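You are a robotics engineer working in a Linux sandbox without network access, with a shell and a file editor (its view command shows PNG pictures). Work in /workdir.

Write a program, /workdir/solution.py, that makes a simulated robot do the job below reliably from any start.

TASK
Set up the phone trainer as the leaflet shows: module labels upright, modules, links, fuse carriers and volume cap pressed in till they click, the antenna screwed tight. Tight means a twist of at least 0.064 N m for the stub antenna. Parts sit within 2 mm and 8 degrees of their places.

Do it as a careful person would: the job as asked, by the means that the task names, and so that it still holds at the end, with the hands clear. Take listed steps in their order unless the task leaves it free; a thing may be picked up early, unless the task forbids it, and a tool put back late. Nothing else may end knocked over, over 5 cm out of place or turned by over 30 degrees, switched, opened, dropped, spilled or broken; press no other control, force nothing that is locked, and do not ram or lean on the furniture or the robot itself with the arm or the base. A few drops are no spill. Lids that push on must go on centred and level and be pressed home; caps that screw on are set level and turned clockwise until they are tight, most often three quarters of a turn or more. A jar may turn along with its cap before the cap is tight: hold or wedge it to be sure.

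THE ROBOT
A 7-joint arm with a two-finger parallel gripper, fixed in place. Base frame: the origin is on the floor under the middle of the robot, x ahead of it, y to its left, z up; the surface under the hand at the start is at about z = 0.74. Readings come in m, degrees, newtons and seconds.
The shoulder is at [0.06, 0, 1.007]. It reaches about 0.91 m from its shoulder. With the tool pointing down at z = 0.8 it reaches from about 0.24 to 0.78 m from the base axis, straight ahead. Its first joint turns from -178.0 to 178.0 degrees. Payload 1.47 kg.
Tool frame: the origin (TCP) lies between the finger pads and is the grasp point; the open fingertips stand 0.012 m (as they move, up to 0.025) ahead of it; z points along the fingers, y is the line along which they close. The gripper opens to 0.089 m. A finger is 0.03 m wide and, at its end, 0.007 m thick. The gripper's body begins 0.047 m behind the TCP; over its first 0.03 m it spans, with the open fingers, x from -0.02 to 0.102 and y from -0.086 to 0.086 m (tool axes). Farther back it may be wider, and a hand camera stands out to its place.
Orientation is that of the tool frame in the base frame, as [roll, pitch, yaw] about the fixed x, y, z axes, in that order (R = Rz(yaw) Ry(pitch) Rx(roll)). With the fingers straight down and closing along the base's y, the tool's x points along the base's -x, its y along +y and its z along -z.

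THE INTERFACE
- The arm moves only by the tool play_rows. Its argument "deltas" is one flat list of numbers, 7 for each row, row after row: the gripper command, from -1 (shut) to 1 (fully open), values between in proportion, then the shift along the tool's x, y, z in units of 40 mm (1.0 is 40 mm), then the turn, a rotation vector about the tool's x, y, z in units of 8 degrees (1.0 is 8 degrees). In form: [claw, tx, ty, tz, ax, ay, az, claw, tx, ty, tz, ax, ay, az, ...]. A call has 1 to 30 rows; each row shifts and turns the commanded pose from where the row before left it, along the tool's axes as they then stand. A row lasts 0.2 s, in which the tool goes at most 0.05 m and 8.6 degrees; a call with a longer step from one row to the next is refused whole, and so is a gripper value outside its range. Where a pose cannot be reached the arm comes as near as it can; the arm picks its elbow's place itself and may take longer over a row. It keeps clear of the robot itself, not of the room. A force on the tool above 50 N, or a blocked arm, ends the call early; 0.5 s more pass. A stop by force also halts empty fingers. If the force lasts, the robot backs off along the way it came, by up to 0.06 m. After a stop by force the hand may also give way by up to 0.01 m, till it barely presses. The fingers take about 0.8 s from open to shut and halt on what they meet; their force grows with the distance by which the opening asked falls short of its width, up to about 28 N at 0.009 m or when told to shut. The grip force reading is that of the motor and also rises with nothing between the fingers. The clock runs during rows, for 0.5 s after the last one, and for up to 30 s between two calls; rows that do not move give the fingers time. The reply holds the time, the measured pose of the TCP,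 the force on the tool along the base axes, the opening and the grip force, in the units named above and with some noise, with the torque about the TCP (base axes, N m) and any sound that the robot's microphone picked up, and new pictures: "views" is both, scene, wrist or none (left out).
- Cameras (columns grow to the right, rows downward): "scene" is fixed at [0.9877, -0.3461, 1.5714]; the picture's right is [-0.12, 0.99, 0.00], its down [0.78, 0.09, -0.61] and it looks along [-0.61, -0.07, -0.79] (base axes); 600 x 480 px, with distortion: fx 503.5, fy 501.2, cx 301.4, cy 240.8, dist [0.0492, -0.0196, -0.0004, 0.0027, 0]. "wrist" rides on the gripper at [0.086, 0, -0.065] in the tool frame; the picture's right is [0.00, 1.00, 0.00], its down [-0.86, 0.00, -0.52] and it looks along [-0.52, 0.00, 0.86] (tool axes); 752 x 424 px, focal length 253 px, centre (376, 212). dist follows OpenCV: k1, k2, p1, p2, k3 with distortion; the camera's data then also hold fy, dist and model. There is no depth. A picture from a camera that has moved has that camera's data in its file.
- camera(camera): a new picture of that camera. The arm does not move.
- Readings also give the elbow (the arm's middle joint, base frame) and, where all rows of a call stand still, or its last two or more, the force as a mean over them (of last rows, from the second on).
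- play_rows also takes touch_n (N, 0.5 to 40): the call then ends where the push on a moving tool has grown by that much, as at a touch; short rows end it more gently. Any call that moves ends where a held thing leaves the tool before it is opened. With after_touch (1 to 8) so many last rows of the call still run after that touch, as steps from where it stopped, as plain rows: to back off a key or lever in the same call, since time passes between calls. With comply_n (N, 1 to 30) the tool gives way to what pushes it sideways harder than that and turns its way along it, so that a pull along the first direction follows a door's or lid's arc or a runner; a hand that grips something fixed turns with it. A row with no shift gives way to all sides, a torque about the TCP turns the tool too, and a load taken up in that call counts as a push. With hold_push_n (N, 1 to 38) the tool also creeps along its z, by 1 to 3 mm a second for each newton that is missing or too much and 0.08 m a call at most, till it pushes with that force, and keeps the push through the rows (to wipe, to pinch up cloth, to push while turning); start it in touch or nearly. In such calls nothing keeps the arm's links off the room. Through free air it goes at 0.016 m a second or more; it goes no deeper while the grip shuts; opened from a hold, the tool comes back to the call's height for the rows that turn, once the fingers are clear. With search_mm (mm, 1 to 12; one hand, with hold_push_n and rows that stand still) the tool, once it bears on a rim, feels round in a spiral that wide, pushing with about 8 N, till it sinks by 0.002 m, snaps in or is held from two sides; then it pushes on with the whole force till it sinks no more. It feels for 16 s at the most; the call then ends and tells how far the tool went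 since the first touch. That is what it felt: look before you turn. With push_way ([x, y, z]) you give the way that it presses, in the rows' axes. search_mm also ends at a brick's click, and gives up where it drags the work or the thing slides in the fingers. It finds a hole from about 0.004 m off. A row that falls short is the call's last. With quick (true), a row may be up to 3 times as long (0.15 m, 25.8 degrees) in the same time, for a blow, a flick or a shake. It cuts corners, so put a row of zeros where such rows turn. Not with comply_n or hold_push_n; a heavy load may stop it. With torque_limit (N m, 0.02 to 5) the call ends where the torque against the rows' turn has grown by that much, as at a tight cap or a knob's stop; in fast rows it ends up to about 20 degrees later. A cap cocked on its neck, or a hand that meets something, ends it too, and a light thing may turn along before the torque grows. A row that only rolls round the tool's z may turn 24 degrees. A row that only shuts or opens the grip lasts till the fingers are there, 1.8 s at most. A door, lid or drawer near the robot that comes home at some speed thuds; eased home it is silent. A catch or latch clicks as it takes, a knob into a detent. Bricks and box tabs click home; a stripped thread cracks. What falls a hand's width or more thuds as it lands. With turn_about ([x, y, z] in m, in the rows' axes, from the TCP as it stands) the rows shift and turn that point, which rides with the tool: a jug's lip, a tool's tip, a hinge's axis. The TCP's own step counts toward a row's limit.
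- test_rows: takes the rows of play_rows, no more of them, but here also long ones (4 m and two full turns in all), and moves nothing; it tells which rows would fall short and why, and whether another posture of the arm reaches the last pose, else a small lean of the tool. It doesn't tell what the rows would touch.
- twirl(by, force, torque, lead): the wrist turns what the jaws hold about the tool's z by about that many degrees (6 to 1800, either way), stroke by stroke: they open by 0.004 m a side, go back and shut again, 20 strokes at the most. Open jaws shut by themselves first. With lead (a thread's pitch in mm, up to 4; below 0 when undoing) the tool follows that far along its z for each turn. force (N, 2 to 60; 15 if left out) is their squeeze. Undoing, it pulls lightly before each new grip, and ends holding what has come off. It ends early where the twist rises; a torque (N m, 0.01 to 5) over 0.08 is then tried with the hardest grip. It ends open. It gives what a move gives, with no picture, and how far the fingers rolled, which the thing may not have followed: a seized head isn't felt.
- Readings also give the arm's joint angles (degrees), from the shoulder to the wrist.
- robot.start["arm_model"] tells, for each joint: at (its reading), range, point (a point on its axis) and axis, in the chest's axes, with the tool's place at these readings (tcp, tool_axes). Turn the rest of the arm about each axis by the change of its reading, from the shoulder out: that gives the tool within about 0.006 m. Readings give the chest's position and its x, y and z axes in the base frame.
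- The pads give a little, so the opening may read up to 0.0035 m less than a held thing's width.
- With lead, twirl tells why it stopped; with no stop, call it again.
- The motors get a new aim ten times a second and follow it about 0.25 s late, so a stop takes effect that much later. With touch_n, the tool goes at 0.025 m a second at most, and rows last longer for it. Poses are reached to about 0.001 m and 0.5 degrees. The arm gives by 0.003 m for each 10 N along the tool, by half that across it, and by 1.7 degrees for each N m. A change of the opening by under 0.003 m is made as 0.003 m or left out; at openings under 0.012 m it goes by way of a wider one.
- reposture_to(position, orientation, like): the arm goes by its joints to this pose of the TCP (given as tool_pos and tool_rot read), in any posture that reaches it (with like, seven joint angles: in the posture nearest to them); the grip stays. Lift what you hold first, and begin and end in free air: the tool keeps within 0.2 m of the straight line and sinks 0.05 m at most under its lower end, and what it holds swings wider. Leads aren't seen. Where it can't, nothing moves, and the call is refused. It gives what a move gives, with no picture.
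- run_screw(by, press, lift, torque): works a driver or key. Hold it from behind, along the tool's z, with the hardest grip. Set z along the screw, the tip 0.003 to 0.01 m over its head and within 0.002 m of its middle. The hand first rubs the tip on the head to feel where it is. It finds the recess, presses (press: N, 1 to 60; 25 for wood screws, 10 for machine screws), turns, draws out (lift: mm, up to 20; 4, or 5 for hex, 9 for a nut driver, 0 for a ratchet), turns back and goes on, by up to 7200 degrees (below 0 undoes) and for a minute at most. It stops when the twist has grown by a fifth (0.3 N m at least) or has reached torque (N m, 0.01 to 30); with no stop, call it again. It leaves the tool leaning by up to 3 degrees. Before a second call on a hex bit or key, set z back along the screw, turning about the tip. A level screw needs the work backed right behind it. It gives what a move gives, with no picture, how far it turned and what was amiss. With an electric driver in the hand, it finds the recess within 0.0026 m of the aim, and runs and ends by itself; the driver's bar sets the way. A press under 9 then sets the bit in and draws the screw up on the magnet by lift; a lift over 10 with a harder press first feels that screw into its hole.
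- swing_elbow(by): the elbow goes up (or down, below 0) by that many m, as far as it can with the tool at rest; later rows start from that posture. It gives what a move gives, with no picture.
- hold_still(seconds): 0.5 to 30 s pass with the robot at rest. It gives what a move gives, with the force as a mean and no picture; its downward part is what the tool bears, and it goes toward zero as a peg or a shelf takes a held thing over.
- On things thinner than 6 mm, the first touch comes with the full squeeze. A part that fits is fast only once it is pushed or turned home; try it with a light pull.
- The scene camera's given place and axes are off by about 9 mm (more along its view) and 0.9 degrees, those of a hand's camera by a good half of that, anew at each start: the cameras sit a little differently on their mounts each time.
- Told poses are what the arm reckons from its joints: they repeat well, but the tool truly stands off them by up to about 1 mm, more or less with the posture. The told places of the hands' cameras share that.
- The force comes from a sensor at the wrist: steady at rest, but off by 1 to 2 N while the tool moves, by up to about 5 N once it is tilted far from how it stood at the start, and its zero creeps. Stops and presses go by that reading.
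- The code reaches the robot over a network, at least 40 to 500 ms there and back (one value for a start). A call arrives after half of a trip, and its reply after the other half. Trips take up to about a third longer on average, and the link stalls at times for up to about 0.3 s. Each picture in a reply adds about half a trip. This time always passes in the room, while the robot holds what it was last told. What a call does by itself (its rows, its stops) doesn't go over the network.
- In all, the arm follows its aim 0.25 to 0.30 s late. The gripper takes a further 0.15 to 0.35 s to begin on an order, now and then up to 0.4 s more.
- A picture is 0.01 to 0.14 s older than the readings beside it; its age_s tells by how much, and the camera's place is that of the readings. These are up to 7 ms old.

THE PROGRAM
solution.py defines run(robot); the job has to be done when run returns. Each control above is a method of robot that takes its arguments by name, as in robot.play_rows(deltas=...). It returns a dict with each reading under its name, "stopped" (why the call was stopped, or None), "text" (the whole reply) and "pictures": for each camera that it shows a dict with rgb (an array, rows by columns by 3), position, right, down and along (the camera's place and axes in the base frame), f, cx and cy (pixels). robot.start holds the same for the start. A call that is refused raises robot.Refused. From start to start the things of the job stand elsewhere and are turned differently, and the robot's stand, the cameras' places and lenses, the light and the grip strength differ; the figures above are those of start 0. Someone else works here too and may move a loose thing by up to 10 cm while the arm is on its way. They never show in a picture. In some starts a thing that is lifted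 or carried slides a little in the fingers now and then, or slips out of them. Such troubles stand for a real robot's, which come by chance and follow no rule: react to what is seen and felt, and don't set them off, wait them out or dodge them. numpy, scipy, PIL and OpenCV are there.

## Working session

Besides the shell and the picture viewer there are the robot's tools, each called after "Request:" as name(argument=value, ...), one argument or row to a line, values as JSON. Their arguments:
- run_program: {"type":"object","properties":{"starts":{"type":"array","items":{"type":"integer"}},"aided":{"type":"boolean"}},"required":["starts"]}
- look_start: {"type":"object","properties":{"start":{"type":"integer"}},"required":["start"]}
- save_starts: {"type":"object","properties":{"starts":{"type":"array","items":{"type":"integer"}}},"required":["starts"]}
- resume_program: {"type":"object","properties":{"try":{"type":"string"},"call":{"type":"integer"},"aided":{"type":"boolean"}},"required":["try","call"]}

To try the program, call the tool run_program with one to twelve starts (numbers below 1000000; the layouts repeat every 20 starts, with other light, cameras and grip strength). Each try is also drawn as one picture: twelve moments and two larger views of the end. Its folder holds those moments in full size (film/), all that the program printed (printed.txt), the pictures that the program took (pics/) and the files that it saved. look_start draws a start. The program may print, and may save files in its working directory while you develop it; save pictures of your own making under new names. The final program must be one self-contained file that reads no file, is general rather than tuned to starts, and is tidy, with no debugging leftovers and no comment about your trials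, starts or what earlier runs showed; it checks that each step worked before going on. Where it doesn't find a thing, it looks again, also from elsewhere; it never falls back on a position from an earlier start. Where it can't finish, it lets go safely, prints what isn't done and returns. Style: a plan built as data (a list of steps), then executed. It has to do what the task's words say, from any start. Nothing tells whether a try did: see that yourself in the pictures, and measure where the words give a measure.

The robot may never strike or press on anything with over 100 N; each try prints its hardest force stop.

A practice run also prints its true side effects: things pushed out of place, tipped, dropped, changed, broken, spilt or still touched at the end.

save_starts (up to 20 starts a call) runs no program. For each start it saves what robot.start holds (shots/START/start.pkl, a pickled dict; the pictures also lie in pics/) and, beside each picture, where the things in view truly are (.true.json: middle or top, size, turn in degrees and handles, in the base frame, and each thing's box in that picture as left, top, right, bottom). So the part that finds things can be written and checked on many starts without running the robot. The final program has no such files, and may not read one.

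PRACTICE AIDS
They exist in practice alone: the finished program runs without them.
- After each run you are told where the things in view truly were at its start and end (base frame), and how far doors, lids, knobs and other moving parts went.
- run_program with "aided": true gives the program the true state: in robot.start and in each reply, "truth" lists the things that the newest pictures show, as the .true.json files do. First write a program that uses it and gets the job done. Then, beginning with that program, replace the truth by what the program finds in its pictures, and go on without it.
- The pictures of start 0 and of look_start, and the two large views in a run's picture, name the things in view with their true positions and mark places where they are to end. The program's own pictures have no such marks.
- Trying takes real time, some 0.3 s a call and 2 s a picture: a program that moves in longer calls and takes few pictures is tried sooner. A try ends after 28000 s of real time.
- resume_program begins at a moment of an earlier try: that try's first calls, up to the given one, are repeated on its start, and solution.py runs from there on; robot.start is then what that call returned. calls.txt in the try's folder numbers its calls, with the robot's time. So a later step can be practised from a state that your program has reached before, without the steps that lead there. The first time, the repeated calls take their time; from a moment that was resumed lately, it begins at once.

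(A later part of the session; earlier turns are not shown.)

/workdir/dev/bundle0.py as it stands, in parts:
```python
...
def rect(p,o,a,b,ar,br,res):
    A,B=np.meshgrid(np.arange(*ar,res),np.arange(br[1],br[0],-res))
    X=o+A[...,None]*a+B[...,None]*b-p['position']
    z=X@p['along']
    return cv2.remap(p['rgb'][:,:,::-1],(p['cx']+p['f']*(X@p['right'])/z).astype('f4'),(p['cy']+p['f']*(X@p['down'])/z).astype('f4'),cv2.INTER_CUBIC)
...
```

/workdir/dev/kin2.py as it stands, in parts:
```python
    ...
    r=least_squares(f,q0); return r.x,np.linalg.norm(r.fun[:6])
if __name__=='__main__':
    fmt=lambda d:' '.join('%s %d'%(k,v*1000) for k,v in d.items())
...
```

```bash
cd /workdir; grep -v -E "^(chest|elbow|joints allow|joint angles|moment|finger_force|grip_width)" runs/004_start3/printed.txt | head -85 | cut -c1-170; python3 -c "
import pickle, numpy as np, cv2
S=pickle.load(open('runs/004_start3/shots.pkl','rb'))
w=lambda k:S[k]['pictures']['wrist']['rgb'][:,:,::-1]
cv2.imwrite('dev/a.png',np.vstack([np.hstack([w(a),w(b)]) for a,b in [('m1','m3'),('l0','l2'),('l3','l4'),('g-0.73','g-0.2')]]))
"
```

```text
go [ 0.4607 -0.0471  1.13  ] err mm [-0.2  0.2  0.6] deg [ 0.1 -0.1  0. ] J [-97.3, -43.0, 57.1, 101.3, 35.9, 102.6, 140.1] F [0.4, 0.6, 0.5] None t 1.4
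go [ 0.3716 -0.4416  1.12  ] err mm [ 0.3 -0.4 -1.3] deg [-0.1 -0.   0. ] J [-93.4, 20.7, 51.6, 73.1, -16.0, 93.6, 135.2] F [0.2, 0.1, -0.2] None t 4.8
REP clock: 8.5
tool_pos: [0.3714, -0.441, 1.1005]
tool_rot: [-179.9, 0.0, -44.9]
force: [0.3, 0.2, 0.0]
go [ 0.3999 -0.4699  0.9   ] err mm [-0.6 -1.1 -0.5] deg [ 0.1  0.  -0. ] J [-56.0, 24.6, 2.0, 95.7, -0.8, 59.8, -8.7] F [0.3, 0.2, 0.2] None t 10.9
go [ 0.4352 -0.5052  0.86  ] err mm [ 0.3 -0.3  0.1] deg [-0.26 -0.2  -0.09] J [-58.6, 24.5, 5.1, 112.9, 5.0, 18.2, -13.9] F [0.8, 0.2, 0.7] None t 13.1
go [ 0.3786 -0.4486  0.86  ] err mm [-0.3  0.2 -0.1] deg [-0.1  0.4  0. ] J [-53.7, 32.9, 0.0, 87.6, -2.4, 73.9, -7.7] F [0.1, -0.3, -0.1] None t 15.4
go [ 0.4352 -0.4628  0.88  ] err mm [ 0.6  0.3 -0.4] deg [0.3 0.1 0.2] J [-63.4, 29.9, 15.4, 92.0, -8.7, 59.6, -90.3] F [0.1, -0.2, -0.1] None t 19.1
go [ 0.4352 -0.4628  0.86  ] err mm [ 0.4 -1.   0.3] deg [0. 0. 0.] J [-77.2, 37.2, 23.3, 87.9, 11.8, 63.3, -108.5] F [0.2, -0.1, 0.7] None t 21.2
go [ 0.414 -0.484  0.88 ] err mm [0.3 0.8 0.6] deg [ 0.1  0.  -0. ] J [-52.1, 29.4, -2.1, 91.5, 1.4, 59.1, -9.6] F [0.4, -0.1, -0.2] None t 24.4
go [ 0.3928 -0.5052  0.88  ] err mm [-0.7 -0.7  0.1] deg [ 0.1 -0.  -0.1] J [-43.2, 31.6, -17.1, 89.7, 10.2, 60.2, 72.0] F [0.2, -0.1, 0.2] None t 28.0
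go [ 0.3928 -0.5052  0.86  ] err mm [ 0.   0.3 -0.3] deg [0. 0. 0.] J [-26.1, 34.2, -27.9, 95.9, -12.4, 51.8, 93.2] F [0.3, 0.1, 0.1] None t 30.2
go [ 0.3928 -0.4628  0.83  ] err mm [ 0.  -0.2  0.4] deg [-0.1  0.  -0.1] J [-55.4, 27.9, 1.3, 102.7, -0.9, 49.3, -8.8] F [0.3, -0.2, 0.1] None t 33.9
1 0.0887 0.1 36.3 [0.3928, -0.463, 0.8305]
0.5 0.0668 0.0 39.1 [0.3928, -0.463, 0.8305]
0 0.0439 0.1 41.9 [0.3928, -0.463, 0.8305]
-0.2 0.036 0.0 44.4 [0.3928, -0.463, 0.8305]
-0.5 0.022 0.1 47.2 [0.3928, -0.463, 0.8305]
-0.73 0.0121 0.0 50.0 [0.3928, -0.463, 0.8305]
-1 0.0 22.5 53.0 [0.3928, -0.463, 0.8305]
x [-1.000e-01  2.980e+01  8.305e+02] [179.9, 0.0, -44.9] 53.9
x [-1.000e-01  2.980e+01  8.305e+02] [179.9, 0.0, -44.9] 54.8
x [-1.000e-01  2.980e+01  8.305e+02] [179.9, 0.0, -44.9] 55.6
x [3.000e-01 2.910e+01 8.304e+02] [179.9, 0.0, -44.9] 56.5
x [2.000e-01 2.910e+01 8.305e+02] [179.9, 0.0, -44.9] 57.3
x [2.000e-01 2.910e+01 8.305e+02] [179.9, 0.0, -44.9] 58.2
x [2.000e-01 2.780e+01 8.303e+02] [179.9, 0.0, -44.9] 59.0
x [1.000e-01 2.770e+01 8.305e+02] [179.9, 0.0, -44.9] 59.9
y [1.000e-01 2.770e+01 8.305e+02] [179.9, 0.0, -44.9] 61.1
y [1.000e-01 2.770e+01 8.305e+02] [179.9, 0.0, -44.9] 62.4
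y [1.000e-01 2.770e+01 8.305e+02] [179.9, 0.0, -44.9] 63.6
y [  1.3  28.1 830.6] [179.9, 0.0, -44.9] 64.9
y [  1.3  28.1 830.6] [179.9, 0.0, -44.9] 66.1
y [  1.3  28.  830.6] [179.9, 0.0, -44.9] 67.4
y [  2.5  28.1 830.6] [179.9, 0.0, -44.9] 68.6
y [  2.4  28.1 830.6] [179.9, 0.0, -44.9] 69.9
go [ 0.3928 -0.4628  0.815 ] err mm [ 0.1 -0.1  0. ] deg [-0.1  0.  -0.1] J [-55.3, 29.4, 1.2, 103.2, -0.9, 47.3, -8.8] F [0.8, -0.2, 0.2] None t 70.7
go [ 0.3928 -0.4628  0.78  ] err mm [-0.1  0.3 18.7] deg [-0.1  0.  -0.1] J [-55.1, 31.0, 1.0, 103.7, -0.9, 45.3, -8.8] F [0.1, 0.1, 0.8] stopped in row 1: the force on t
clock: 72.4
tool_pos: [0.3927, -0.4625, 0.7987]
tool_rot: [179.9, 0.0, -44.9]
force: [0.1, 0.1, 0.8]
stopped in row 1: the force on the tool changed by as much as was asked; the commanded pose now lies on the row's line, as far along as the tool got
clock: 73.6
tool_pos: [0.3929, -0.4626, 0.7988]
tool_rot: [179.9, 0.0, -44.9]
force: [0.2, 0.1, 0.1]
mean force: [0.15, 0.0, 0.21]
go [ 0.3928 -0.4628  0.83  ] err mm [-0.1 -0.7  1. ] deg [-0.1  0.1  0.4] J [-55.0, 27.9, 0.8, 102.7, -0.6, 49.3, -8.5] F [0.3, 0.0, 0.3] None t 74.7
go [ 0.4387 -0.5087  0.815 ] err mm [ 0.7 -0.3 -1.2] deg [ 0.4 -0.  -0.1] J [-54.1, 41.5, 0.9, 83.1, -0.3, 55.5, -8.4] F [0.3, -0.5, 0.0] None t 75.8
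go [ 0.4387 -0.5087  0.78  ] err mm [-0.1  0.2 18.9] deg [-0.1  0.  -0.1] J [-53.7, 42.5, 0.5, 84.1, -0.5, 53.3, -8.1] F [0.0, 0.3, 0.8] stopped in row 1: the force on th
clock: 77.4
tool_pos: [0.4386, -0.5085, 0.7989]
tool_rot: [179.9, 0.0, -44.9]
force: [0.0, 0.3, 0.8]
stopped in row 1: the force on the tool changed by as much as was asked; the commanded pose now lies on the row's line, as far along as the tool got
clock: 78.7
tool_pos: [0.4386, -0.5086, 0.7989]
tool_rot: [179.9, -0.1, -44.9]
force: [0.1, 0.0, 0.4]
mean force: [0.22, 0.06, 0.35]
go [ 0.4387 -0.5087  0.83  ] err mm [ 0.1 -0.1 -0.7] deg [-0.1 -0.1 -0.1] J [-53.6, 40.2, 0.4, 82.7, -0.4, 57.3, -8.2] F [0.2, 0.0, -0.3] None t 80.4
go [ 0.414 -0.484  0.87 ] err mm [-0.2  0.6 -0.4] deg [ 0.2 -0.2  0.2] J [-54.0, 30.3, 0.2, 91.9, 0.1, 58.1, -8.7] F [0.3, -0.2, 0.5] None t 81.5
go [ 0.2089 -0.6184  0.87  ] err mm [ 0.3 -0.4  0.8] deg [ 0.2 -0.1  0. ] J [-77.7, 29.3, -1.0, 97.3, 13.3, 41.8, -42.5] F [0.8, 0.1, 0.5] None t 84.9
go [ 0.158  -0.6127  0.83  ] err mm [ 0.2 -0.4 -0.6] deg [-0.1  0.1 -0.2] J [-75.9, 37.4, -6.5, 87.6, 4.7, 55.1, -38.9] F [0.1, 0.0, -0.2] None t 86.7
go [ 0.2231 -0.6042  0.82  ] err mm [-0.1 -0.6 -0.3] deg [-0.1  0.1  0.4] J [-84.3, 39.8, 12.2, 85.9, -9.4, 55.2, -114.1] F [0.0, 0.1, 0.2] None t 90.4
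go [ 0.2443 -0.583   0.8   ] err mm [0.  0.2 0.1] deg [-0.05 -0.   -0.26] J [-60.4, 34.4, -5.9, 102.8, -41.0, 39.6, -78.7] F [0.3, 0.1, -0.2] None t 92.5
go [ 0.3433 -0.5547  0.87  ] err mm [-0.3 -0.3 -0.2] deg [-0.1  0.1  0.1] J [-72.0, 35.4, 11.9, 84.5, -7.8, 60.8, -103.4] F [0.2, -0.8, 1.2] None t 94.2
go [ 0.53   -0.2945  0.83  ] err mm [ 0.6 -0.  -0.5] deg [-0.1 -0.1 -0. ] J [-49.3, 26.8, 19.3, 106.6, -11.7, 48.5, -69.2] F [0.4, 0.0, 0.1] None t 97.2
go [ 0.6148 -0.2945  0.83  ] err mm [-0.  -0.  -0.4] deg [-0.1 -0.1 -0. ] J [-41.5, 40.2, 18.0, 84.8, -13.9, 57.2, -64.9] F [0.2, -0.1, -0.3] None t 99.2
go [ 0.6728 -0.2676  0.82  ] err mm [-0.4 -0.3  0. ] deg [ 0.2 -0.1  0. ] J [-41.3, 48.0, 21.9, 75.7, -8.0, 55.7, -67.3] F [0.6, -0.2, 0.3] None t 100.9
go [ 0.4663 -0.3327  0.815 ] err mm [ 0.5  0.6 -0.5] deg [ 0.  -0.1  0.1] J [-38.4, 22.1, -0.9, 114.8, 0.6, 43.2, 5.4] F [0.4, 0.0, 0.0] None t 104.6
go [ 0.5286 -0.4119  0.81  ] err mm [-0.6 -0.2  0.5] deg [ 0.1 -0.1  0.1] J [-42.0, 39.5, 0.8, 87.2, -0.5, 53.4, 4.0] F [0.4, -0.2, -0.1] None t 106.5
```

View /workdir/dev/a.png

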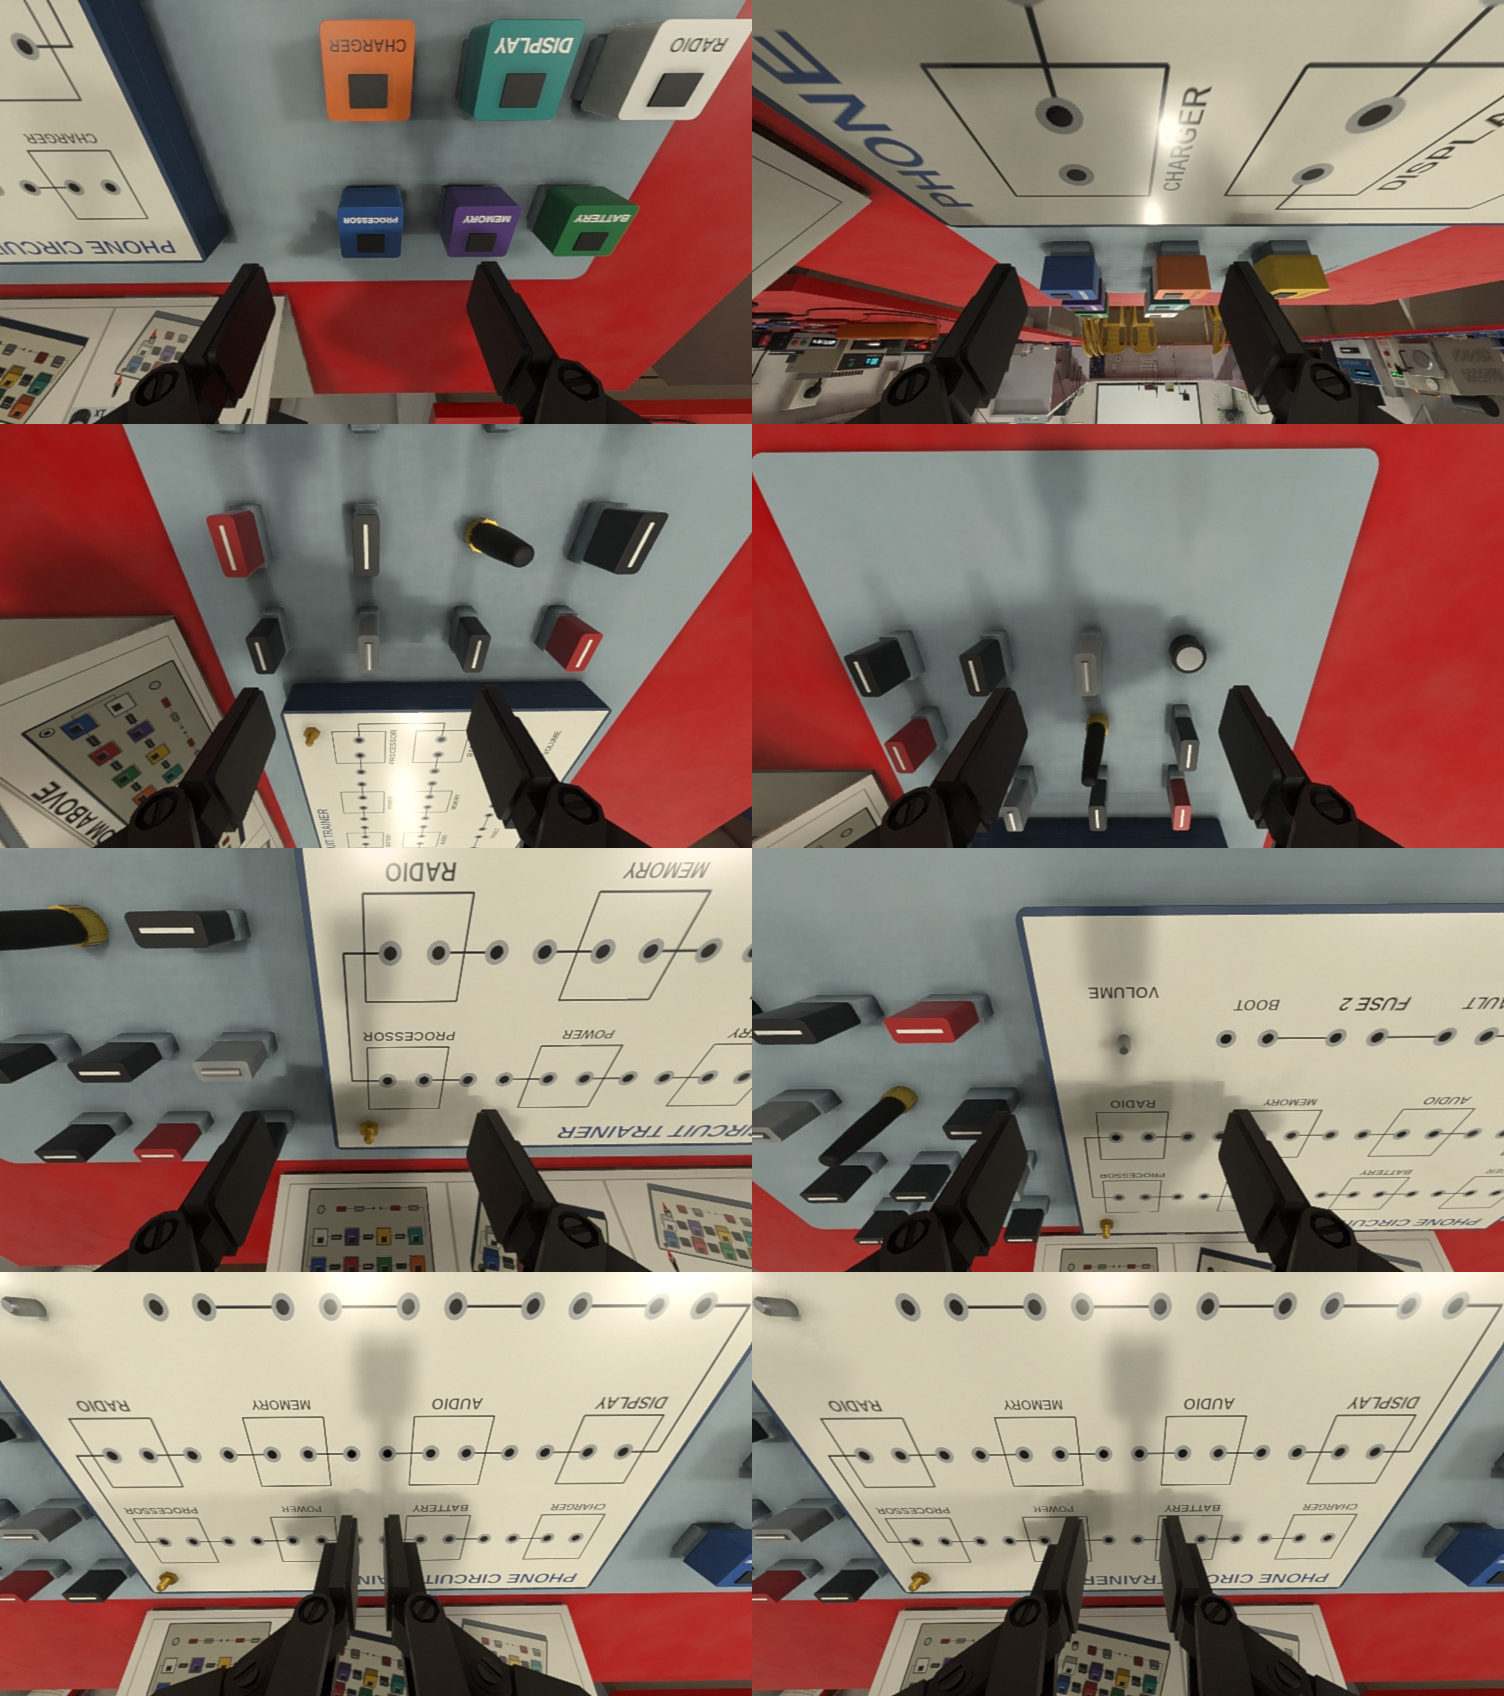

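```bash
cd /workdir; cat > dev/vis0.py <<'E'
import pickle, numpy as np, cv2
from scipy.spatial.transform import Rotation as Rot
from scipy.optimize import least_squares
np.set_printoptions(suppress=True,precision=3,linewidth=160)
def T(R=np.eye(3),p=(0,0,0)):
    M=np.eye(4); M[:3,:3]=R; M[:3,3]=p; return M
def tw(x): return T(Rot.from_rotvec(x[3:6]).as_matrix(),x[:3])
def flat(x,y,z,yaw): return T(Rot.from_euler('z',yaw).as_matrix(),(x,y,z))
def app(M,X): return np.asarray(X)@M[:3,:3].T+M[:3,3]
def told(p): return T(Rot.from_matrix(np.c_[p['right'],p['down'],p['along']]).as_matrix(),p['position'])
def proj(p,C,X,f=None):
    Y=app(np.linalg.inv(C),X); f=f or p['f']
    return np.stack([p['cx']+f*Y[...,0]/Y[...,2],p['cy']+f*Y[...,1]/Y[...,2]],-1)
def holes(r1=.06,r2=-.002,r3=-.066,pitch=.084,p3=.05,g=.0095):
    H=[]
    for v in (r1,r2):
        for k in range(7):
            H+=[((k-3)*pitch/2+s*g,v,0) for s in(-1,1)]
    for k in range(5): H+=[(-1.5*pitch+k*p3+s*g,r3,0) for s in(-1,1)]
    return np.array(H)
def patch(img,p,C,F,c,half,res):
    a=np.arange(-half,half+1)*res; A,B=np.meshgrid(a,a)
    px=proj(p,C,app(F,np.stack([A+c[0],B+c[1],A*0+c[2]],-1))).astype('f4')
    if px.min()<0 or px[...,0].max()>img.shape[1]-1 or px[...,1].max()>img.shape[0]-1: return None
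    return cv2.remap(img,px[...,0],px[...,1],cv2.INTER_LINEAR)
res=.0003
a=np.arange(-20,21)*res; rr=np.hypot(*np.meshgrid(a,a))
TM=cv2.GaussianBlur(np.where(rr<.0024,0,np.where(rr<.0043,.6,1)).astype('f4'),(0,0),1.5)
def find(p,C,F,H,reach):
    g=p['rgb'].astype('f4').mean(2); out=[]
    n=int(reach/res)
    for i,h in enumerate(H):
        im=patch(g,p,C,F,h,20+n,res)
        if im is None: continue
        s=cv2.matchTemplate(im,TM,cv2.TM_CCOEFF_NORMED); y,x=np.unravel_index(s.argmax(),s.shape)
        if s[y,x]<.85 or min(x,y)==0 or max(x,y)==2*n: continue
        dx=.5*(s[y,x-1]-s[y,x+1])/(s[y,x-1]-2*s[y,x]+s[y,x+1]); dy=.5*(s[y-1,x]-s[y+1,x])/(s[y-1,x]-2*s[y,x]+s[y+1,x])
        out.append((i,*proj(p,C,app(F,h+np.array([x+dx-n,y+dy-n,0])*res)),s[y,x]))
    return np.array(out).reshape(-1,4)
if __name__=='__main__':
    S=pickle.load(open('runs/004_start3/shots.pkl','rb'))
    names=[k for k in S if k[0] in 'ct' or k in('l3','l4','m0')]
    pics=[S[k]['pictures']['wrist'] for k in names]
    x=np.r_[np.zeros(6),.414,-.484,.773,np.radians(45),.06,-.002,-.066,.084,.05,.0095,253.1,0,0]
    for reach in(.007,.002,.002):
        obs=[find(p,told(p)@tw(x),flat(*x[6:10]),holes(*x[10:16]),reach) for p in pics]
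        def f(y,each=False):
            H=app(flat(*y[6:10]),holes(.06,*y[11:16]))
            r=[(proj(p,told(p)@tw(y)@tw(y[19+6*k:25+6*k]),H[o[:,0].astype(int)],y[16])+y[17:19]-o[:,1:3]) for k,(p,o) in enumerate(zip(pics,obs))]
            if each: return r
            e=y[19:].reshape(-1,6)
            return np.r_[np.concatenate(r).ravel()/.15,(e[:,:3]/.0004).ravel(),(e[:,3:]/.001).ravel(),(y[10]-.06)*1e3]
        r=least_squares(f,np.r_[x,np.zeros(6*len(pics))],loss='soft_l1',x_scale='jac'); x=r.x[:19]
        print([len(o) for o in obs],[round(float(np.sqrt((e**2).mean())),2) for e in f(r.x,True)])
    sd=np.sqrt(np.diag(np.linalg.pinv(r.jac.T@r.jac)))
    print('cam',x[:3]*1e3,np.degrees(x[3:6]),sd[:3]*1e3,np.degrees(sd[3:6])); print('panel',x[6:9]*1e3,np.degrees(x[9]),sd[6:9]*1e3,'geom',x[10:16]*1e3,'f',x[16:19],sd[16:19])
    for n,e in zip(names,r.x[19:].reshape(-1,6)): print(n,e[:3]*1e3,np.degrees(e[3:]))
    pickle.dump(x,open('dev/cal3.pkl','wb'))
E
python3 dev/vis0.py
```

```text
[38, 26, 28, 36, 32, 35, 34, 25, 24, 30, 22, 13, 15] [0.05, 0.05, 0.1, 0.08, 0.11, 0.08, 0.09, 0.11, 0.09, 0.07, 0.05, 0.11, 0.06]
[38, 26, 28, 35, 32, 37, 34, 35, 26, 26, 23, 15, 19] [0.05, 0.06, 0.1, 0.08, 0.11, 0.08, 0.09, 0.31, 0.09, 0.07, 0.06, 0.1, 0.05]
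[38, 26, 28, 34, 32, 37, 34, 35, 26, 26, 23, 15, 20] [0.05, 0.06, 0.1, 0.09, 0.11, 0.08, 0.09, 0.31, 0.09, 0.07, 0.06, 0.11, 0.05]
cam [ 2.094  0.528 -1.758] [-0.308  0.284  0.483] [0.203 0.335 0.705] [0.052 0.037 0.061]
panel [ 412.865 -482.468  774.757] 45.00917756334164 [0.181 0.176 0.683] geom [ 60.     -2.062 -66.163  84.119  50.075   9.494] f [252.679  -0.378  -0.872] [0.396 0.095 0.256]
c0 [0.072 0.001 0.039] [-0.012  0.009  0.006]
c1 [ 0.036 -0.088  0.139] [-0.057 -0.012 -0.037]
c2 [ 0.367  0.002 -0.153] [ 0.034 -0.016  0.017]
c3 [0.022 0.037 0.148] [ 0.033 -0.092 -0.057]
c4 [-0.011 -0.134  0.097] [-0.017 -0.107 -0.044]
c5 [ 0.004  0.108 -0.268] [0.115 0.043 0.027]
c6 [ 0.005  0.036 -0.599] [0.067 0.017 0.021]
c7 [-0.186  0.055  0.111] [0.003 0.027 0.007]
touch0.03 [0.078 0.024 0.118] [-0.015 -0.014  0.003]
touch-0.035 [ 0.136 -0.043 -0.097] [-0.022  0.025  0.019]
m0 [-0.25   0.23   0.208] [-0.059 -0.046 -0.04 ]
l3 [-0.151 -0.19   0.05 ] [-0.004  0.063  0.033]
l4 [-0.082 -0.03  -0.066] [-0.007  0.031  0.017]
```

```bash
cd /workdir; cat > dev/z1.py <<'E'
import sys; sys.path.insert(0,'dev')
from vis0 import *
S=pickle.load(open('runs/004_start3/shots.pkl','rb')); x=pickle.load(open('dev/cal3.pkl','rb'))
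F=flat(x[6],x[7],0,x[9])
def rect(n,o,a,b,w,h,res=.0002,grid=.01):
    p=S[n]['pictures']['wrist']; C=told(p)@tw(x)
    A,B=np.meshgrid(np.arange(-w/2,w/2-1e-9,res),np.arange(h/2,-h/2+1e-9,-res))
    px=(proj(p,C,app(F,np.array(o)+A[...,None]*np.array(a)+B[...,None]*np.array(b)),x[16])+x[17:19]).astype('f4')
    im=cv2.remap(p['rgb'][:,:,::-1],px[...,0],px[...,1],cv2.INTER_CUBIC)
    im=(255*(im/255.)**.7).astype('u1')
    k=round(grid/res); H,W=im.shape[:2]
    for i in range(H//2%k,H,k):
        for j in range(W//2%k,W,k): cv2.circle(im,(j,i),1,(0,255,0) if (i,j)!=(H//2,W//2) else (255,0,255),-1)
    return im
X,Y,Z=np.eye(3)
if __name__=='__main__':
  rows=[[rect('m1',(-.272,.008,.779),X,Y,.08,.08),rect('m0',(-.272,.008,.779),X,Y,.08,.08),rect('m2',(-.272,.008,.779),X,Y,.08,.08),rect('m3',(-.254,.008,.76),Y,Z,.08,.08)],
  [rect('l0',(.276,.051,.778),X,Y,.08,.08),rect('l3',(.216,.051,.778),X,Y,.08,.08),rect('l1',(.336,-.072,.76),X,Y,.08,.08),rect('l2',(.336,-.072,.76),X,Y,.08,.08)],
  [rect('l3',(.276,-.01,.77),Y,Z,.08,.08),rect('l4',(.276,-.01,.77),Y,Z,.08,.08),rect('l3',(.146,.096,.78),X,Z,.04,.04,.0001,.005),rect('c7',(.132,-.068,.78),Y,Z,.04,.04,.0001,.005)]]
  cv2.imwrite('dev/a.png',np.vstack([np.hstack(r) for r in rows]))
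E
python3 dev/z1.py
```

```text
(no output)
```

View /workdir/dev/a.png

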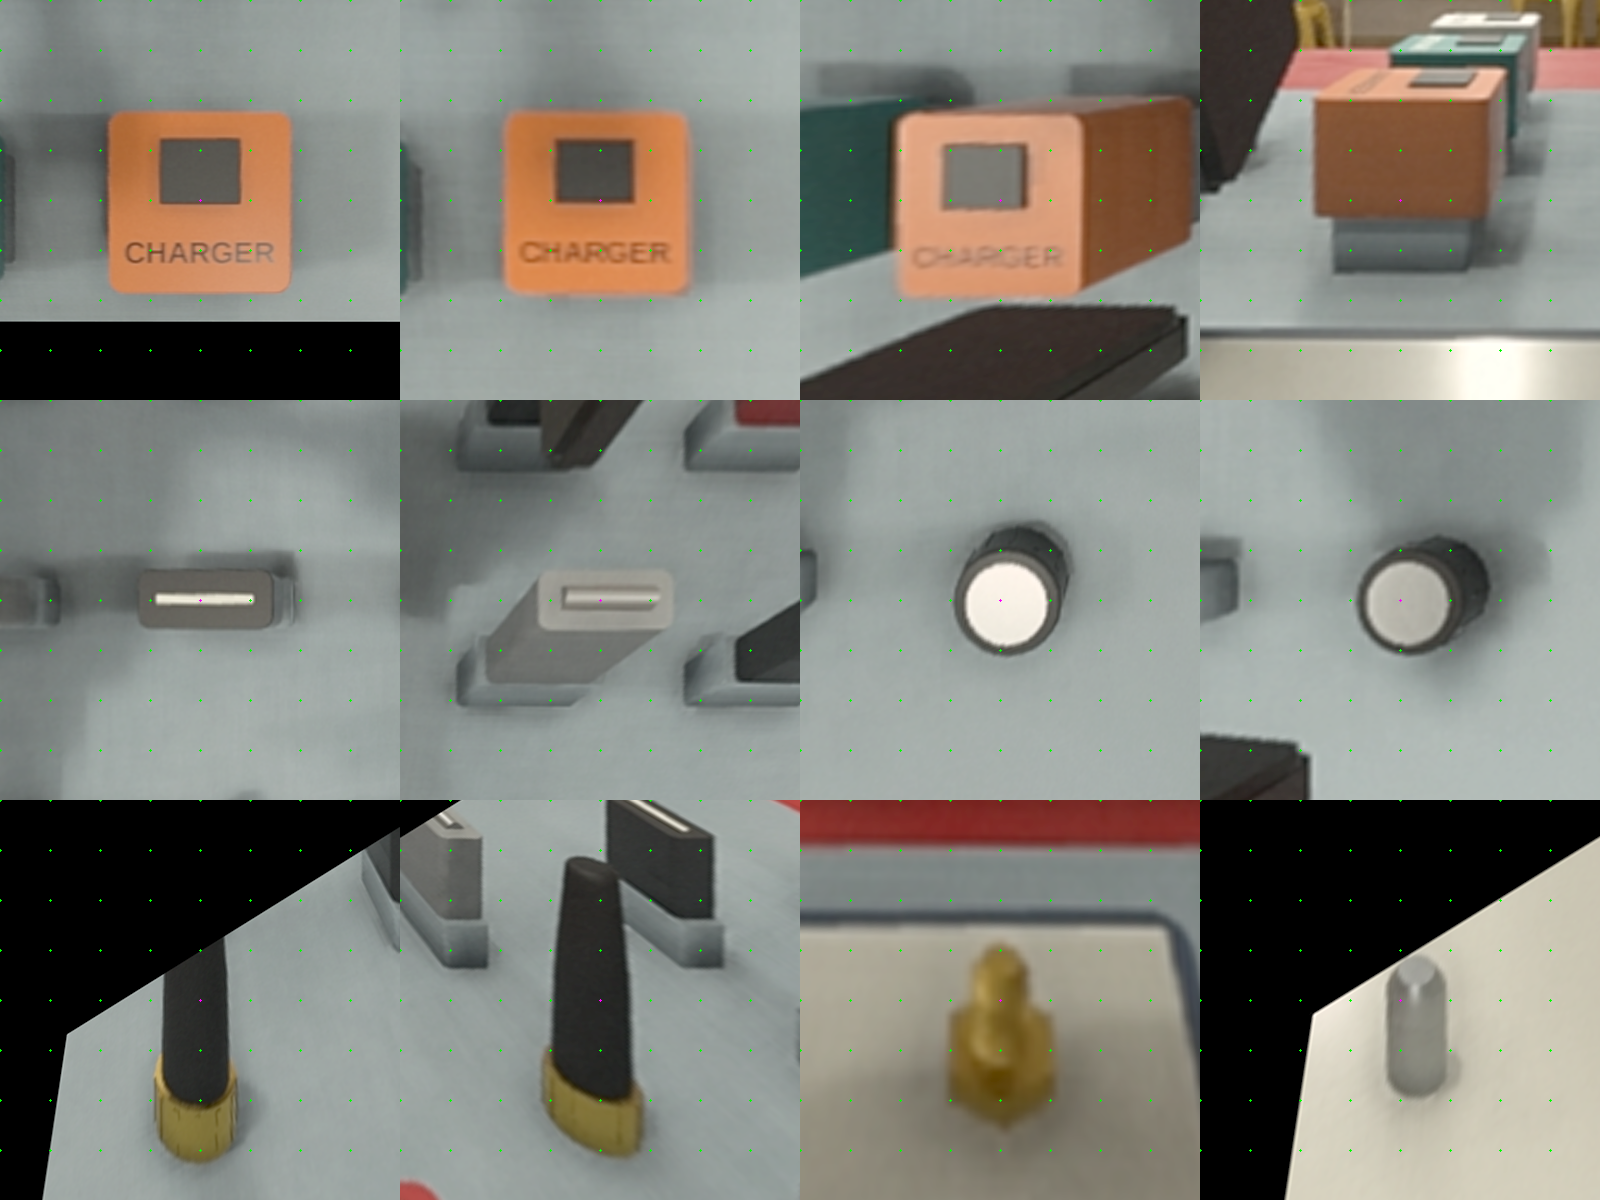

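```bash
cd /workdir; cat > dev/lib1.py <<'E'
import numpy as np, cv2, pickle
from scipy.spatial.transform import Rotation as Rot
np.set_printoptions(suppress=True,precision=2,linewidth=160)
def rot_of(r): return Rot.from_euler('xyz', r['tool_rot'], degrees=True).as_matrix()
def down(yaw, tilt=0.0):
    return (Rot.from_euler('z', yaw, degrees=True)*Rot.from_euler('x',180,degrees=True)*Rot.from_euler('y',tilt,degrees=True)).as_matrix()
c=np.array([.41287,-.48247,0]); U=np.array([1,1,0])/2**.5; V=np.array([-1,1,0])/2**.5; Z=np.array([0,0,1.]); B=np.array([U,V,Z])
P=lambda u,v,z: c+u*U+v*V+z*Z
class Arm:
    def __init__(s, robot):
        s.robot=robot; s.r=robot.start; s.claw=2*s.r['grip_width']/.089-1 if s.r['finger_force']<5 else -1; s.p,s.R=s.pose(); s.shots={}
    def pose(s): return np.array(s.r['tool_pos']), rot_of(s.r)
    def rows(s,p1,R1,step=0.04,turn=8.0):
        p0,R0=s.p,s.R
        rv=Rot.from_matrix(R0.T@R1).as_rotvec(degrees=True)
        n=max(1,int(np.ceil(max(np.linalg.norm(p1-p0)/step,np.linalg.norm(rv)/turn)-1e-6)))
        out=[];R=R0
        for i in range(n):
            out.append([s.claw,*(R.T@(p1-p0)/n/0.04),*(rv/n/8)])
            R=R@Rot.from_rotvec(rv/n,degrees=True).as_matrix()
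        s.p,s.R=p1,R1
        return out
    def play(s,rows,**k):
        s.r=s.robot.play_rows(deltas=[float(x) for r in rows for x in r],**k)
        if s.r['stopped'] or 'hold_push_n' in k: s.p,s.R=s.pose()
        return s.r
    def say(s,tag=''):
        q,Q=s.pose()
        extra=[l for l in s.r['text'].split('\n') if not l.startswith(('clock','tool_','force','mean force','moment','grip_w','finger_f','joint','elbow','chest','stopped in row 1: the force on the tool changed'))]
        print(tag,'uvz',B@(q-c)*1000,'err',B@(q-s.p)*1000,'F',B@np.array(s.r.get('mean force',s.r['force'])),'M',B@np.array(s.r['moment']),'w',s.r['grip_width'],s.r['finger_force'],'t',s.r['clock'],'STOP' if s.r['stopped'] else '',*extra)
    def go(s,p,R=None,snap=None,still=0,step=0.04,via=(),tag='',**k):
        if R is None: R=s.R
        rows=[]
        for w in via: rows+=s.rows(np.array(w,float),R,step)
        rows+=s.rows(np.array(p,float),R,step)+[[s.claw,0,0,0,0,0,0]]*still
        while len(rows)>30:
            s.play(rows[:30],views='none'); rows=rows[30:]
        s.play(rows,views='wrist' if snap else 'none',**k)
        if snap: s.shots[snap]=s.r
        s.say(tag or snap or '')
        return s.r
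    def grip(s,w,snap=None):
        s.claw=2*w/.089-1; s.go(s.p,still=3,snap=snap,tag='grip')
    def rep(s,p,R,like):
        s.r=s.robot.reposture_to(position=[float(x) for x in p],orientation=[float(x) for x in Rot.from_matrix(R).as_euler('xyz',degrees=True)],like=like); s.p,s.R=s.pose(); s.say('rep')
    def save(s): pickle.dump(s.shots,open('shots.pkl','wb'))
E
cat dev/lib1.py > solution.py; cat >> solution.py <<'E'
def run(robot):
    a=Arm(robot)
    p,R=a.pose()
    a.go([p[0],p[1],1.13])
    a.go(P(0,0.06,1.12))
    a.rep(P(0,0.06,1.10),down(-45),[-53,15,0,85,0,80,-8])
    a.go(P(0,0.03,0.88),down(-45))
    a.grip(.05)
    u,v=-.272,.0875
    a.go(P(u,v,.83),via=[P(u,v,.833)],snap='pre',still=2)
    a.go(P(u,v,.7845),via=[P(u,v,.7875)],snap='around',still=2)
    a.grip(0,'gripped')
    for k in range(4): a.go(a.p+Z*.003,still=2)
    a.go(P(u,v,.85),snap='lifted',still=2)
    a.go(P(u+.03,v-.05,.85),snap='nest',still=2)
    u,v=.126,.06
    a.go(P(u,v,.85))
    a.go(P(u,v,.822),via=[P(u,v,.825)],snap='hover',still=2)
    for du,dv in [(5,0),(3,0),(2,0),(1,0),(0,0),(-1,0),(-2,0),(-3,0),(0,3),(0,2),(0,1),(0,-1),(0,-2),(0,-3)]:
        a.go(P(u+du/1e3,v+dv/1e3,.819),via=[P(u+du/1e3,v+dv/1e3,.822)])
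        a.go(P(u+du/1e3,v+dv/1e3,.800),touch_n=3,step=.002,tag='touch %d %d'%(du,dv))
        a.go(a.p*[1,1,0]+Z*.822)
    a.go(P(u,v,.816),via=[P(u,v,.819)])
    for k in range(14):
        a.go(a.p-Z*.0015,still=2,tag='push')
        if a.r['force'][2]>36: break
    a.go(a.p,snap='home',still=1)
    a.grip(.05)
    a.go(P(u,v,.85),snap='after',still=2)
    a.save()
E
```

```text
(no output)
```

Request:
run_program(
  starts=[3],
)

```text
start 3: the program ran to its end; ended at 107 s after 76 calls; force stops 0; side effects: none; picture: runs/005_start3/film.png
truly, at the start (base frame, m): phone trainer panel middle [0.414, -0.484, 0.764], turned 45.0 degrees; orange charger module middle [0.214, -0.67, 0.762], turned 45.0 degrees; green battery module middle [0.067, -0.704, 0.762], turned 45.0 degrees; red power module middle [0.226, -0.771, 0.762], turned 45.0 degrees; blue processor module middle [0.158, -0.613, 0.762], turned 45.0 degrees; teal display module middle [0.169, -0.715, 0.762], turned 45.0 degrees; yellow audio module middle [0.271, -0.726, 0.762], turned 45.0 degrees; purple memory module middle [0.112, -0.658, 0.762], turned 45.0 degrees; white radio module middle [0.124, -0.76, 0.762], turned 45.0 degrees; black bridging link middle [0.486, -0.25, 0.761], turned 45.0 degrees; black bridging link middle [0.571, -0.165, 0.761], turned 45.0 degrees; black bridging link middle [0.572, -0.251, 0.761], turned 45.0 degrees; black bridging link middle [0.614, -0.209, 0.761], turned 45.0 degrees; black bridging link middle [0.573, -0.337, 0.761], turned 45.0 degrees; black bridging link middle [0.66, -0.339, 0.761], turned 45.0 degrees; red bridging link middle [0.528, -0.207, 0.761], turned 45.0 degrees
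truly, at the end (base frame, m): phone trainer panel middle [0.414, -0.485, 0.764], turned 45.0 degrees; orange charger module middle [0.214, -0.67, 0.762], turned 45.0 degrees; green battery module middle [0.067, -0.704, 0.762], turned 45.0 degrees; red power module middle [0.226, -0.771, 0.762], turned 45.0 degrees; blue processor module middle [0.459, -0.351, 0.78], turned 45.0 degrees; teal display module middle [0.169, -0.715, 0.762], turned 45.0 degrees; yellow audio module middle [0.271, -0.726, 0.762], turned 45.0 degrees; purple memory module middle [0.112, -0.658, 0.762], turned 45.0 degrees; white radio module middle [0.124, -0.76, 0.762], turned 45.0 degrees; black bridging link middle [0.486, -0.25, 0.761], turned 45.0 degrees; black bridging link middle [0.571, -0.165, 0.761], turned 45.0 degrees; black bridging link middle [0.572, -0.251, 0.761], turned 45.0 degrees; black bridging link middle [0.614, -0.209, 0.761], turned 45.0 degrees; black bridging link middle [0.573, -0.337, 0.761], turned 45.0 degrees; black bridging link middle [0.66, -0.339, 0.761], turned 45.0 degrees; red bridging link middle [0.528, -0.207, 0.761], turned 45.0 degrees
.94  56.74 813.6 ] err [0. 0. 0.] F [ 0.07 -0.21  0.5 ] M [0.06 0.02 0.  ] w 0.036 27.7 t 82.2 STOP stopped in row 6: the force on the tool changed by as much as was asked; the commanded pose now lies on the row's line, as far along as the tool got
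 uvz [126.08  57.02 822.3 ] err [0.14 0.28 0.3 ] F [ 0.14 -0.28 -0.2 ] M [ 0.02  0.02 -0.01] w 0.036 27.4 t 83.0 
 uvz [126.57  60.49 815.3 ] err [ 0.57  0.49 -0.7 ] F [ 0.42 -0.42 -0.2 ] M [ 0.04  0.06 -0.01] w 0.036 27.3 t 84.1 
push uvz [126.29  60.06 814.5 ] err [0.29 0.06 0.  ] F [ 0.13 -0.4  -0.13] M [ 0.04  0.04 -0.01] w 0.036 28.1 t 85.3 
push uvz [126.36  60.13 813.3 ] err [0.36 0.13 0.3 ] F [ 0.12 -0.11 -0.17] M [-0.01  0.01 -0.01] w 0.036 27.8 t 86.6 
push uvz [126.29  60.2  811.9 ] err [0.29 0.2  0.4 ] F [-0.07  0.92  1.69] M [ 0.03 -0.01  0.01] w 0.036 27.9 t 87.8 
push uvz [126.64  60.13 811.  ] err [0.64 0.13 1.  ] F [-0.06  1.15  2.78] M [ 0.03 -0.    0.01] w 0.036 27.5 t 89.1 
push uvz [126.36  60.27 810.4 ] err [0.36 0.27 1.9 ] F [-0.06  2.16  4.73] M [ 0.06 -0.01  0.  ] w 0.036 27.7 t 90.3 
push uvz [126.29  60.2  810.1 ] err [0.29 0.2  3.1 ] F [-0.11  2.68  5.69] M [0.09 0.01 0.  ] w 0.036 27.6 t 91.6 
push uvz [126.36  60.27 808.4 ] err [0.36 0.27 2.9 ] F [-0.14  2.8   5.85] M [ 0.16 -0.    0.03] w 0.036 27.6 t 92.8 
push uvz [126.36  60.13 808.  ] err [0.36 0.13 4.  ] F [-0.2   3.63  7.88] M [0.18 0.01 0.03] w 0.036 27.1 t 94.1 
push uvz [126.36  60.13 807.2 ] err [0.36 0.13 4.7 ] F [-0.36  4.91 10.12] M [ 0.23 -0.    0.03] w 0.036 27.9 t 95.3 
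push uvz [126.36  60.13 807.1 ] err [0.36 0.13 6.1 ] F [-0.43  5.58 11.51] M [ 0.25 -0.01  0.02] w 0.036 28.1 t 96.6 
push uvz [126.5   60.13 806.9 ] err [0.5  0.13 7.4 ] F [-0.53  7.21 14.39] M [ 0.32 -0.01  0.02] w 0.036 27.5 t 97.8 
push uvz [126.43  60.06 806.4 ] err [0.43 0.06 8.4 ] F [-0.6   8.32 16.31] M [0.31 0.01 0.02] w 0.036 28.1 t 99.1 
push uvz [126.29  59.92 802.4 ] err [ 0.29 -0.08  5.9 ] F [-0.47  6.45 12.86] M [0.21 0.03 0.02] w 0.036 27.5 t 100.3  heard: snap
push uvz [126.29  59.92 802.3 ] err [ 0.29 -0.08  7.3 ] F [-0.44  6.73 13.74] M [ 0.28 -0.01  0.02] w 0.036 27.6 t 101.6 
home uvz [126.29  59.92 802.3 ] err [ 0.29 -0.08  7.3 ] F [-0.31  6.56 13.48] M [ 0.05 -0.04 -0.01] w 0.036 27.2 t 102.6 
grip uvz [126.29  59.92 802.4 ] err [ 0.29 -0.08  7.4 ] F [ 0.13 -0.5   0.19] M [ 0.07  0.01 -0.02] w 0.05 0.1 t 105.0 
after uvz [126.43  60.2  850.2 ] err [0.43 0.2  0.2 ] F [ 0.19 -0.05  0.19] M [ 0.04  0.03 -0.02] w 0.05 0.0 t 106.4
```

```bash
cd /workdir; head -62 runs/005_start3/printed.txt | sed 's/stopped in row.*//' | grep -E "^(touch|pre|aro|grip|lift|hover|nest)|uvz \[-27" | cut -c1-170; python3 -c "
import pickle, numpy as np, cv2
S=pickle.load(open('runs/005_start3/shots.pkl','rb'))
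w=lambda k:cv2.resize(S[k]['pictures']['wrist']['rgb'][130:400,230:520,::-1],None,fx=2,fy=2,interpolation=cv2.INTER_CUBIC)
cv2.imwrite('dev/a.png',np.vstack([np.hstack([w(a) for a in r]) for r in [('around','gripped','lifted'),('nest','hover','home')]]))
"
```

```text
grip uvz [  0.21  30.29 879.7 ] err [ 0.21  0.29 -0.3 ] F [0.31 0.03 0.09] M [-0.01  0.04 -0.01] w 0.05 0.0 t 12.2 
pre uvz [-272.09   87.92  829.4 ] err [-0.09  0.42 -0.6 ] F [ 0.05 -0.35 -0.03] M [ 0.02  0.02 -0.01] w 0.05 0.1 t 15.1 
around uvz [-272.24   87.78  784.1 ] err [-0.24  0.28 -0.4 ] F [ 0.23 -0.29  0.01] M [ 0.03  0.03 -0.01] w 0.05 0.0 t 16.8 
grip uvz [-272.24   87.78  784.2 ] err [-0.24  0.28 -0.3 ] F [ 0.21 -0.23  0.18] M [ 0.04  0.02 -0.01] w 0.036 27.6 t 18.9 
 uvz [-272.17   87.85  787.1 ] err [-0.17  0.35 -0.4 ] F [ 0.   -0.3  -0.17] M [0.02 0.01 0.  ] w 0.036 27.2 t 20.2 
 uvz [-272.09   87.64  790.  ] err [-0.09  0.14 -0.5 ] F [ 0.1  -0.18 -0.16] M [ 0.05  0.01 -0.01] w 0.036 27.7 t 21.5 
 uvz [-272.02   87.43  793.5 ] err [-0.02 -0.07  0.  ] F [ 0.08 -0.19 -0.02] M [ 0.01 -0.   -0.02] w 0.036 26.9 t 22.8 
 uvz [-272.24   87.64  796.2 ] err [-0.24  0.14 -0.3 ] F [ 0.23 -0.3  -0.16] M [ 0.05  0.05 -0.01] w 0.036 27.4 t 24.0 
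lifted uvz [-272.31   87.71  850.  ] err [-0.31  0.21  0.  ] F [ 0.44 -0.06  0.27] M [-0.    0.03 -0.01] w 0.036 27.9 t 25.5 
nest uvz [-241.83   37.86  849.9 ] err [ 0.17  0.36 -0.1 ] F [ 0.47 -0.42  0.07] M [ 0.01  0.06 -0.01] w 0.036 27.7 t 27.0 
hover uvz [126.15  60.91 821.6 ] err [ 0.15  0.91 -0.4 ] F [ 0.11 -0.35 -0.21] M [ 0.03  0.04 -0.01] w 0.036 27.3 t 31.2 
touch 5 0 uvz [131.1   60.49 813.5 ] err [0. 0. 0.] F [ 0.21 -0.21  0.5 ] M [ 0.06  0.03 -0.02] w 0.036 27.3 t 33.9 STOP 
touch 3 0 uvz [128.98  60.63 813.5 ] err [0. 0. 0.] F [ 0.07 -0.07  0.5 ] M [ 0.04 -0.01 -0.01] w 0.036 28.3 t 37.6 STOP 
touch 2 0 uvz [128.2   59.43 813.6 ] err [0. 0. 0.] F [ 0.28 -0.28  0.5 ] M [0.06 0.04 0.  ] w 0.036 27.7 t 41.2 STOP 
touch 1 0 uvz [126.43  60.2  811.8 ] err [0. 0. 0.] F [-0.42 -0.71 -0.5 ] M [0.04 0.05 0.01] w 0.036 27.4 t 44.9 STOP 
touch 0 0 uvz [126.36  60.27 811.4 ] err [0. 0. 0.] F [ 0.14 -0.57 -0.3 ] M [0.04 0.02 0.02] w 0.036 27.7 t 48.8 STOP 
touch -1 0 uvz [125.58  60.34 812.3 ] err [0. 0. 0.] F [ 0.49 -0.21  0.1 ] M [ 0.06 -0.01  0.  ] w 0.036 27.6 t 52.5 STOP 
touch -2 0 uvz [122.82  59.57 813.6 ] err [0. 0. 0.] F [ 0.07 -0.07  0.6 ] M [0.04 0.03 0.  ] w 0.036 27.4 t 56.1 STOP 
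touch -3 0 uvz [123.32  59.5  813.4 ] err [0. 0. 0.] F [0.  0.  0.5] M [ 0.02  0.02 -0.01] w 0.036 27.6 t 59.7 STOP 
touch 0 3 uvz [126.5  63.1 813.3] err [0. 0. 0.] F [ 0.35 -0.49  0.4 ] M [0.06 0.06 0.  ] w 0.036 28.1 t 63.3 STOP 
touch 0 2 uvz [125.65  61.69 813.4 ] err [0. 0. 0.] F [-0.14 -0.57  0.5 ] M [-0.06  0.    0.  ] w 0.036 27.5 t 66.9 STOP 
touch 0 1 uvz [125.94  60.42 810.7 ] err [0. 0. 0.] F [ 0.35 -1.06 -0.4 ] M [-0.04  0.02  0.01] w 0.036 27.8 t 70.8 STOP 
touch 0 -1 uvz [125.72  60.2  810.7 ] err [0. 0. 0.] F [ 0.28 -0.57 -0.2 ] M [0.05 0.04 0.01] w 0.036 28.1 t 74.8 STOP 
touch 0 -2 uvz [126.08  58.15 813.2 ] err [0. 0. 0.] F [-0.   -0.14  0.5 ] M [ 0.02  0.02 -0.01] w 0.036 27.8 t 78.5 STOP 
touch 0 -3 uvz [125.94  56.74 813.6 ] err [0. 0. 0.] F [ 0.07 -0.21  0.5 ] M [0.06 0.02 0.  ] w 0.036 27.7 t 82.2 STOP 
```

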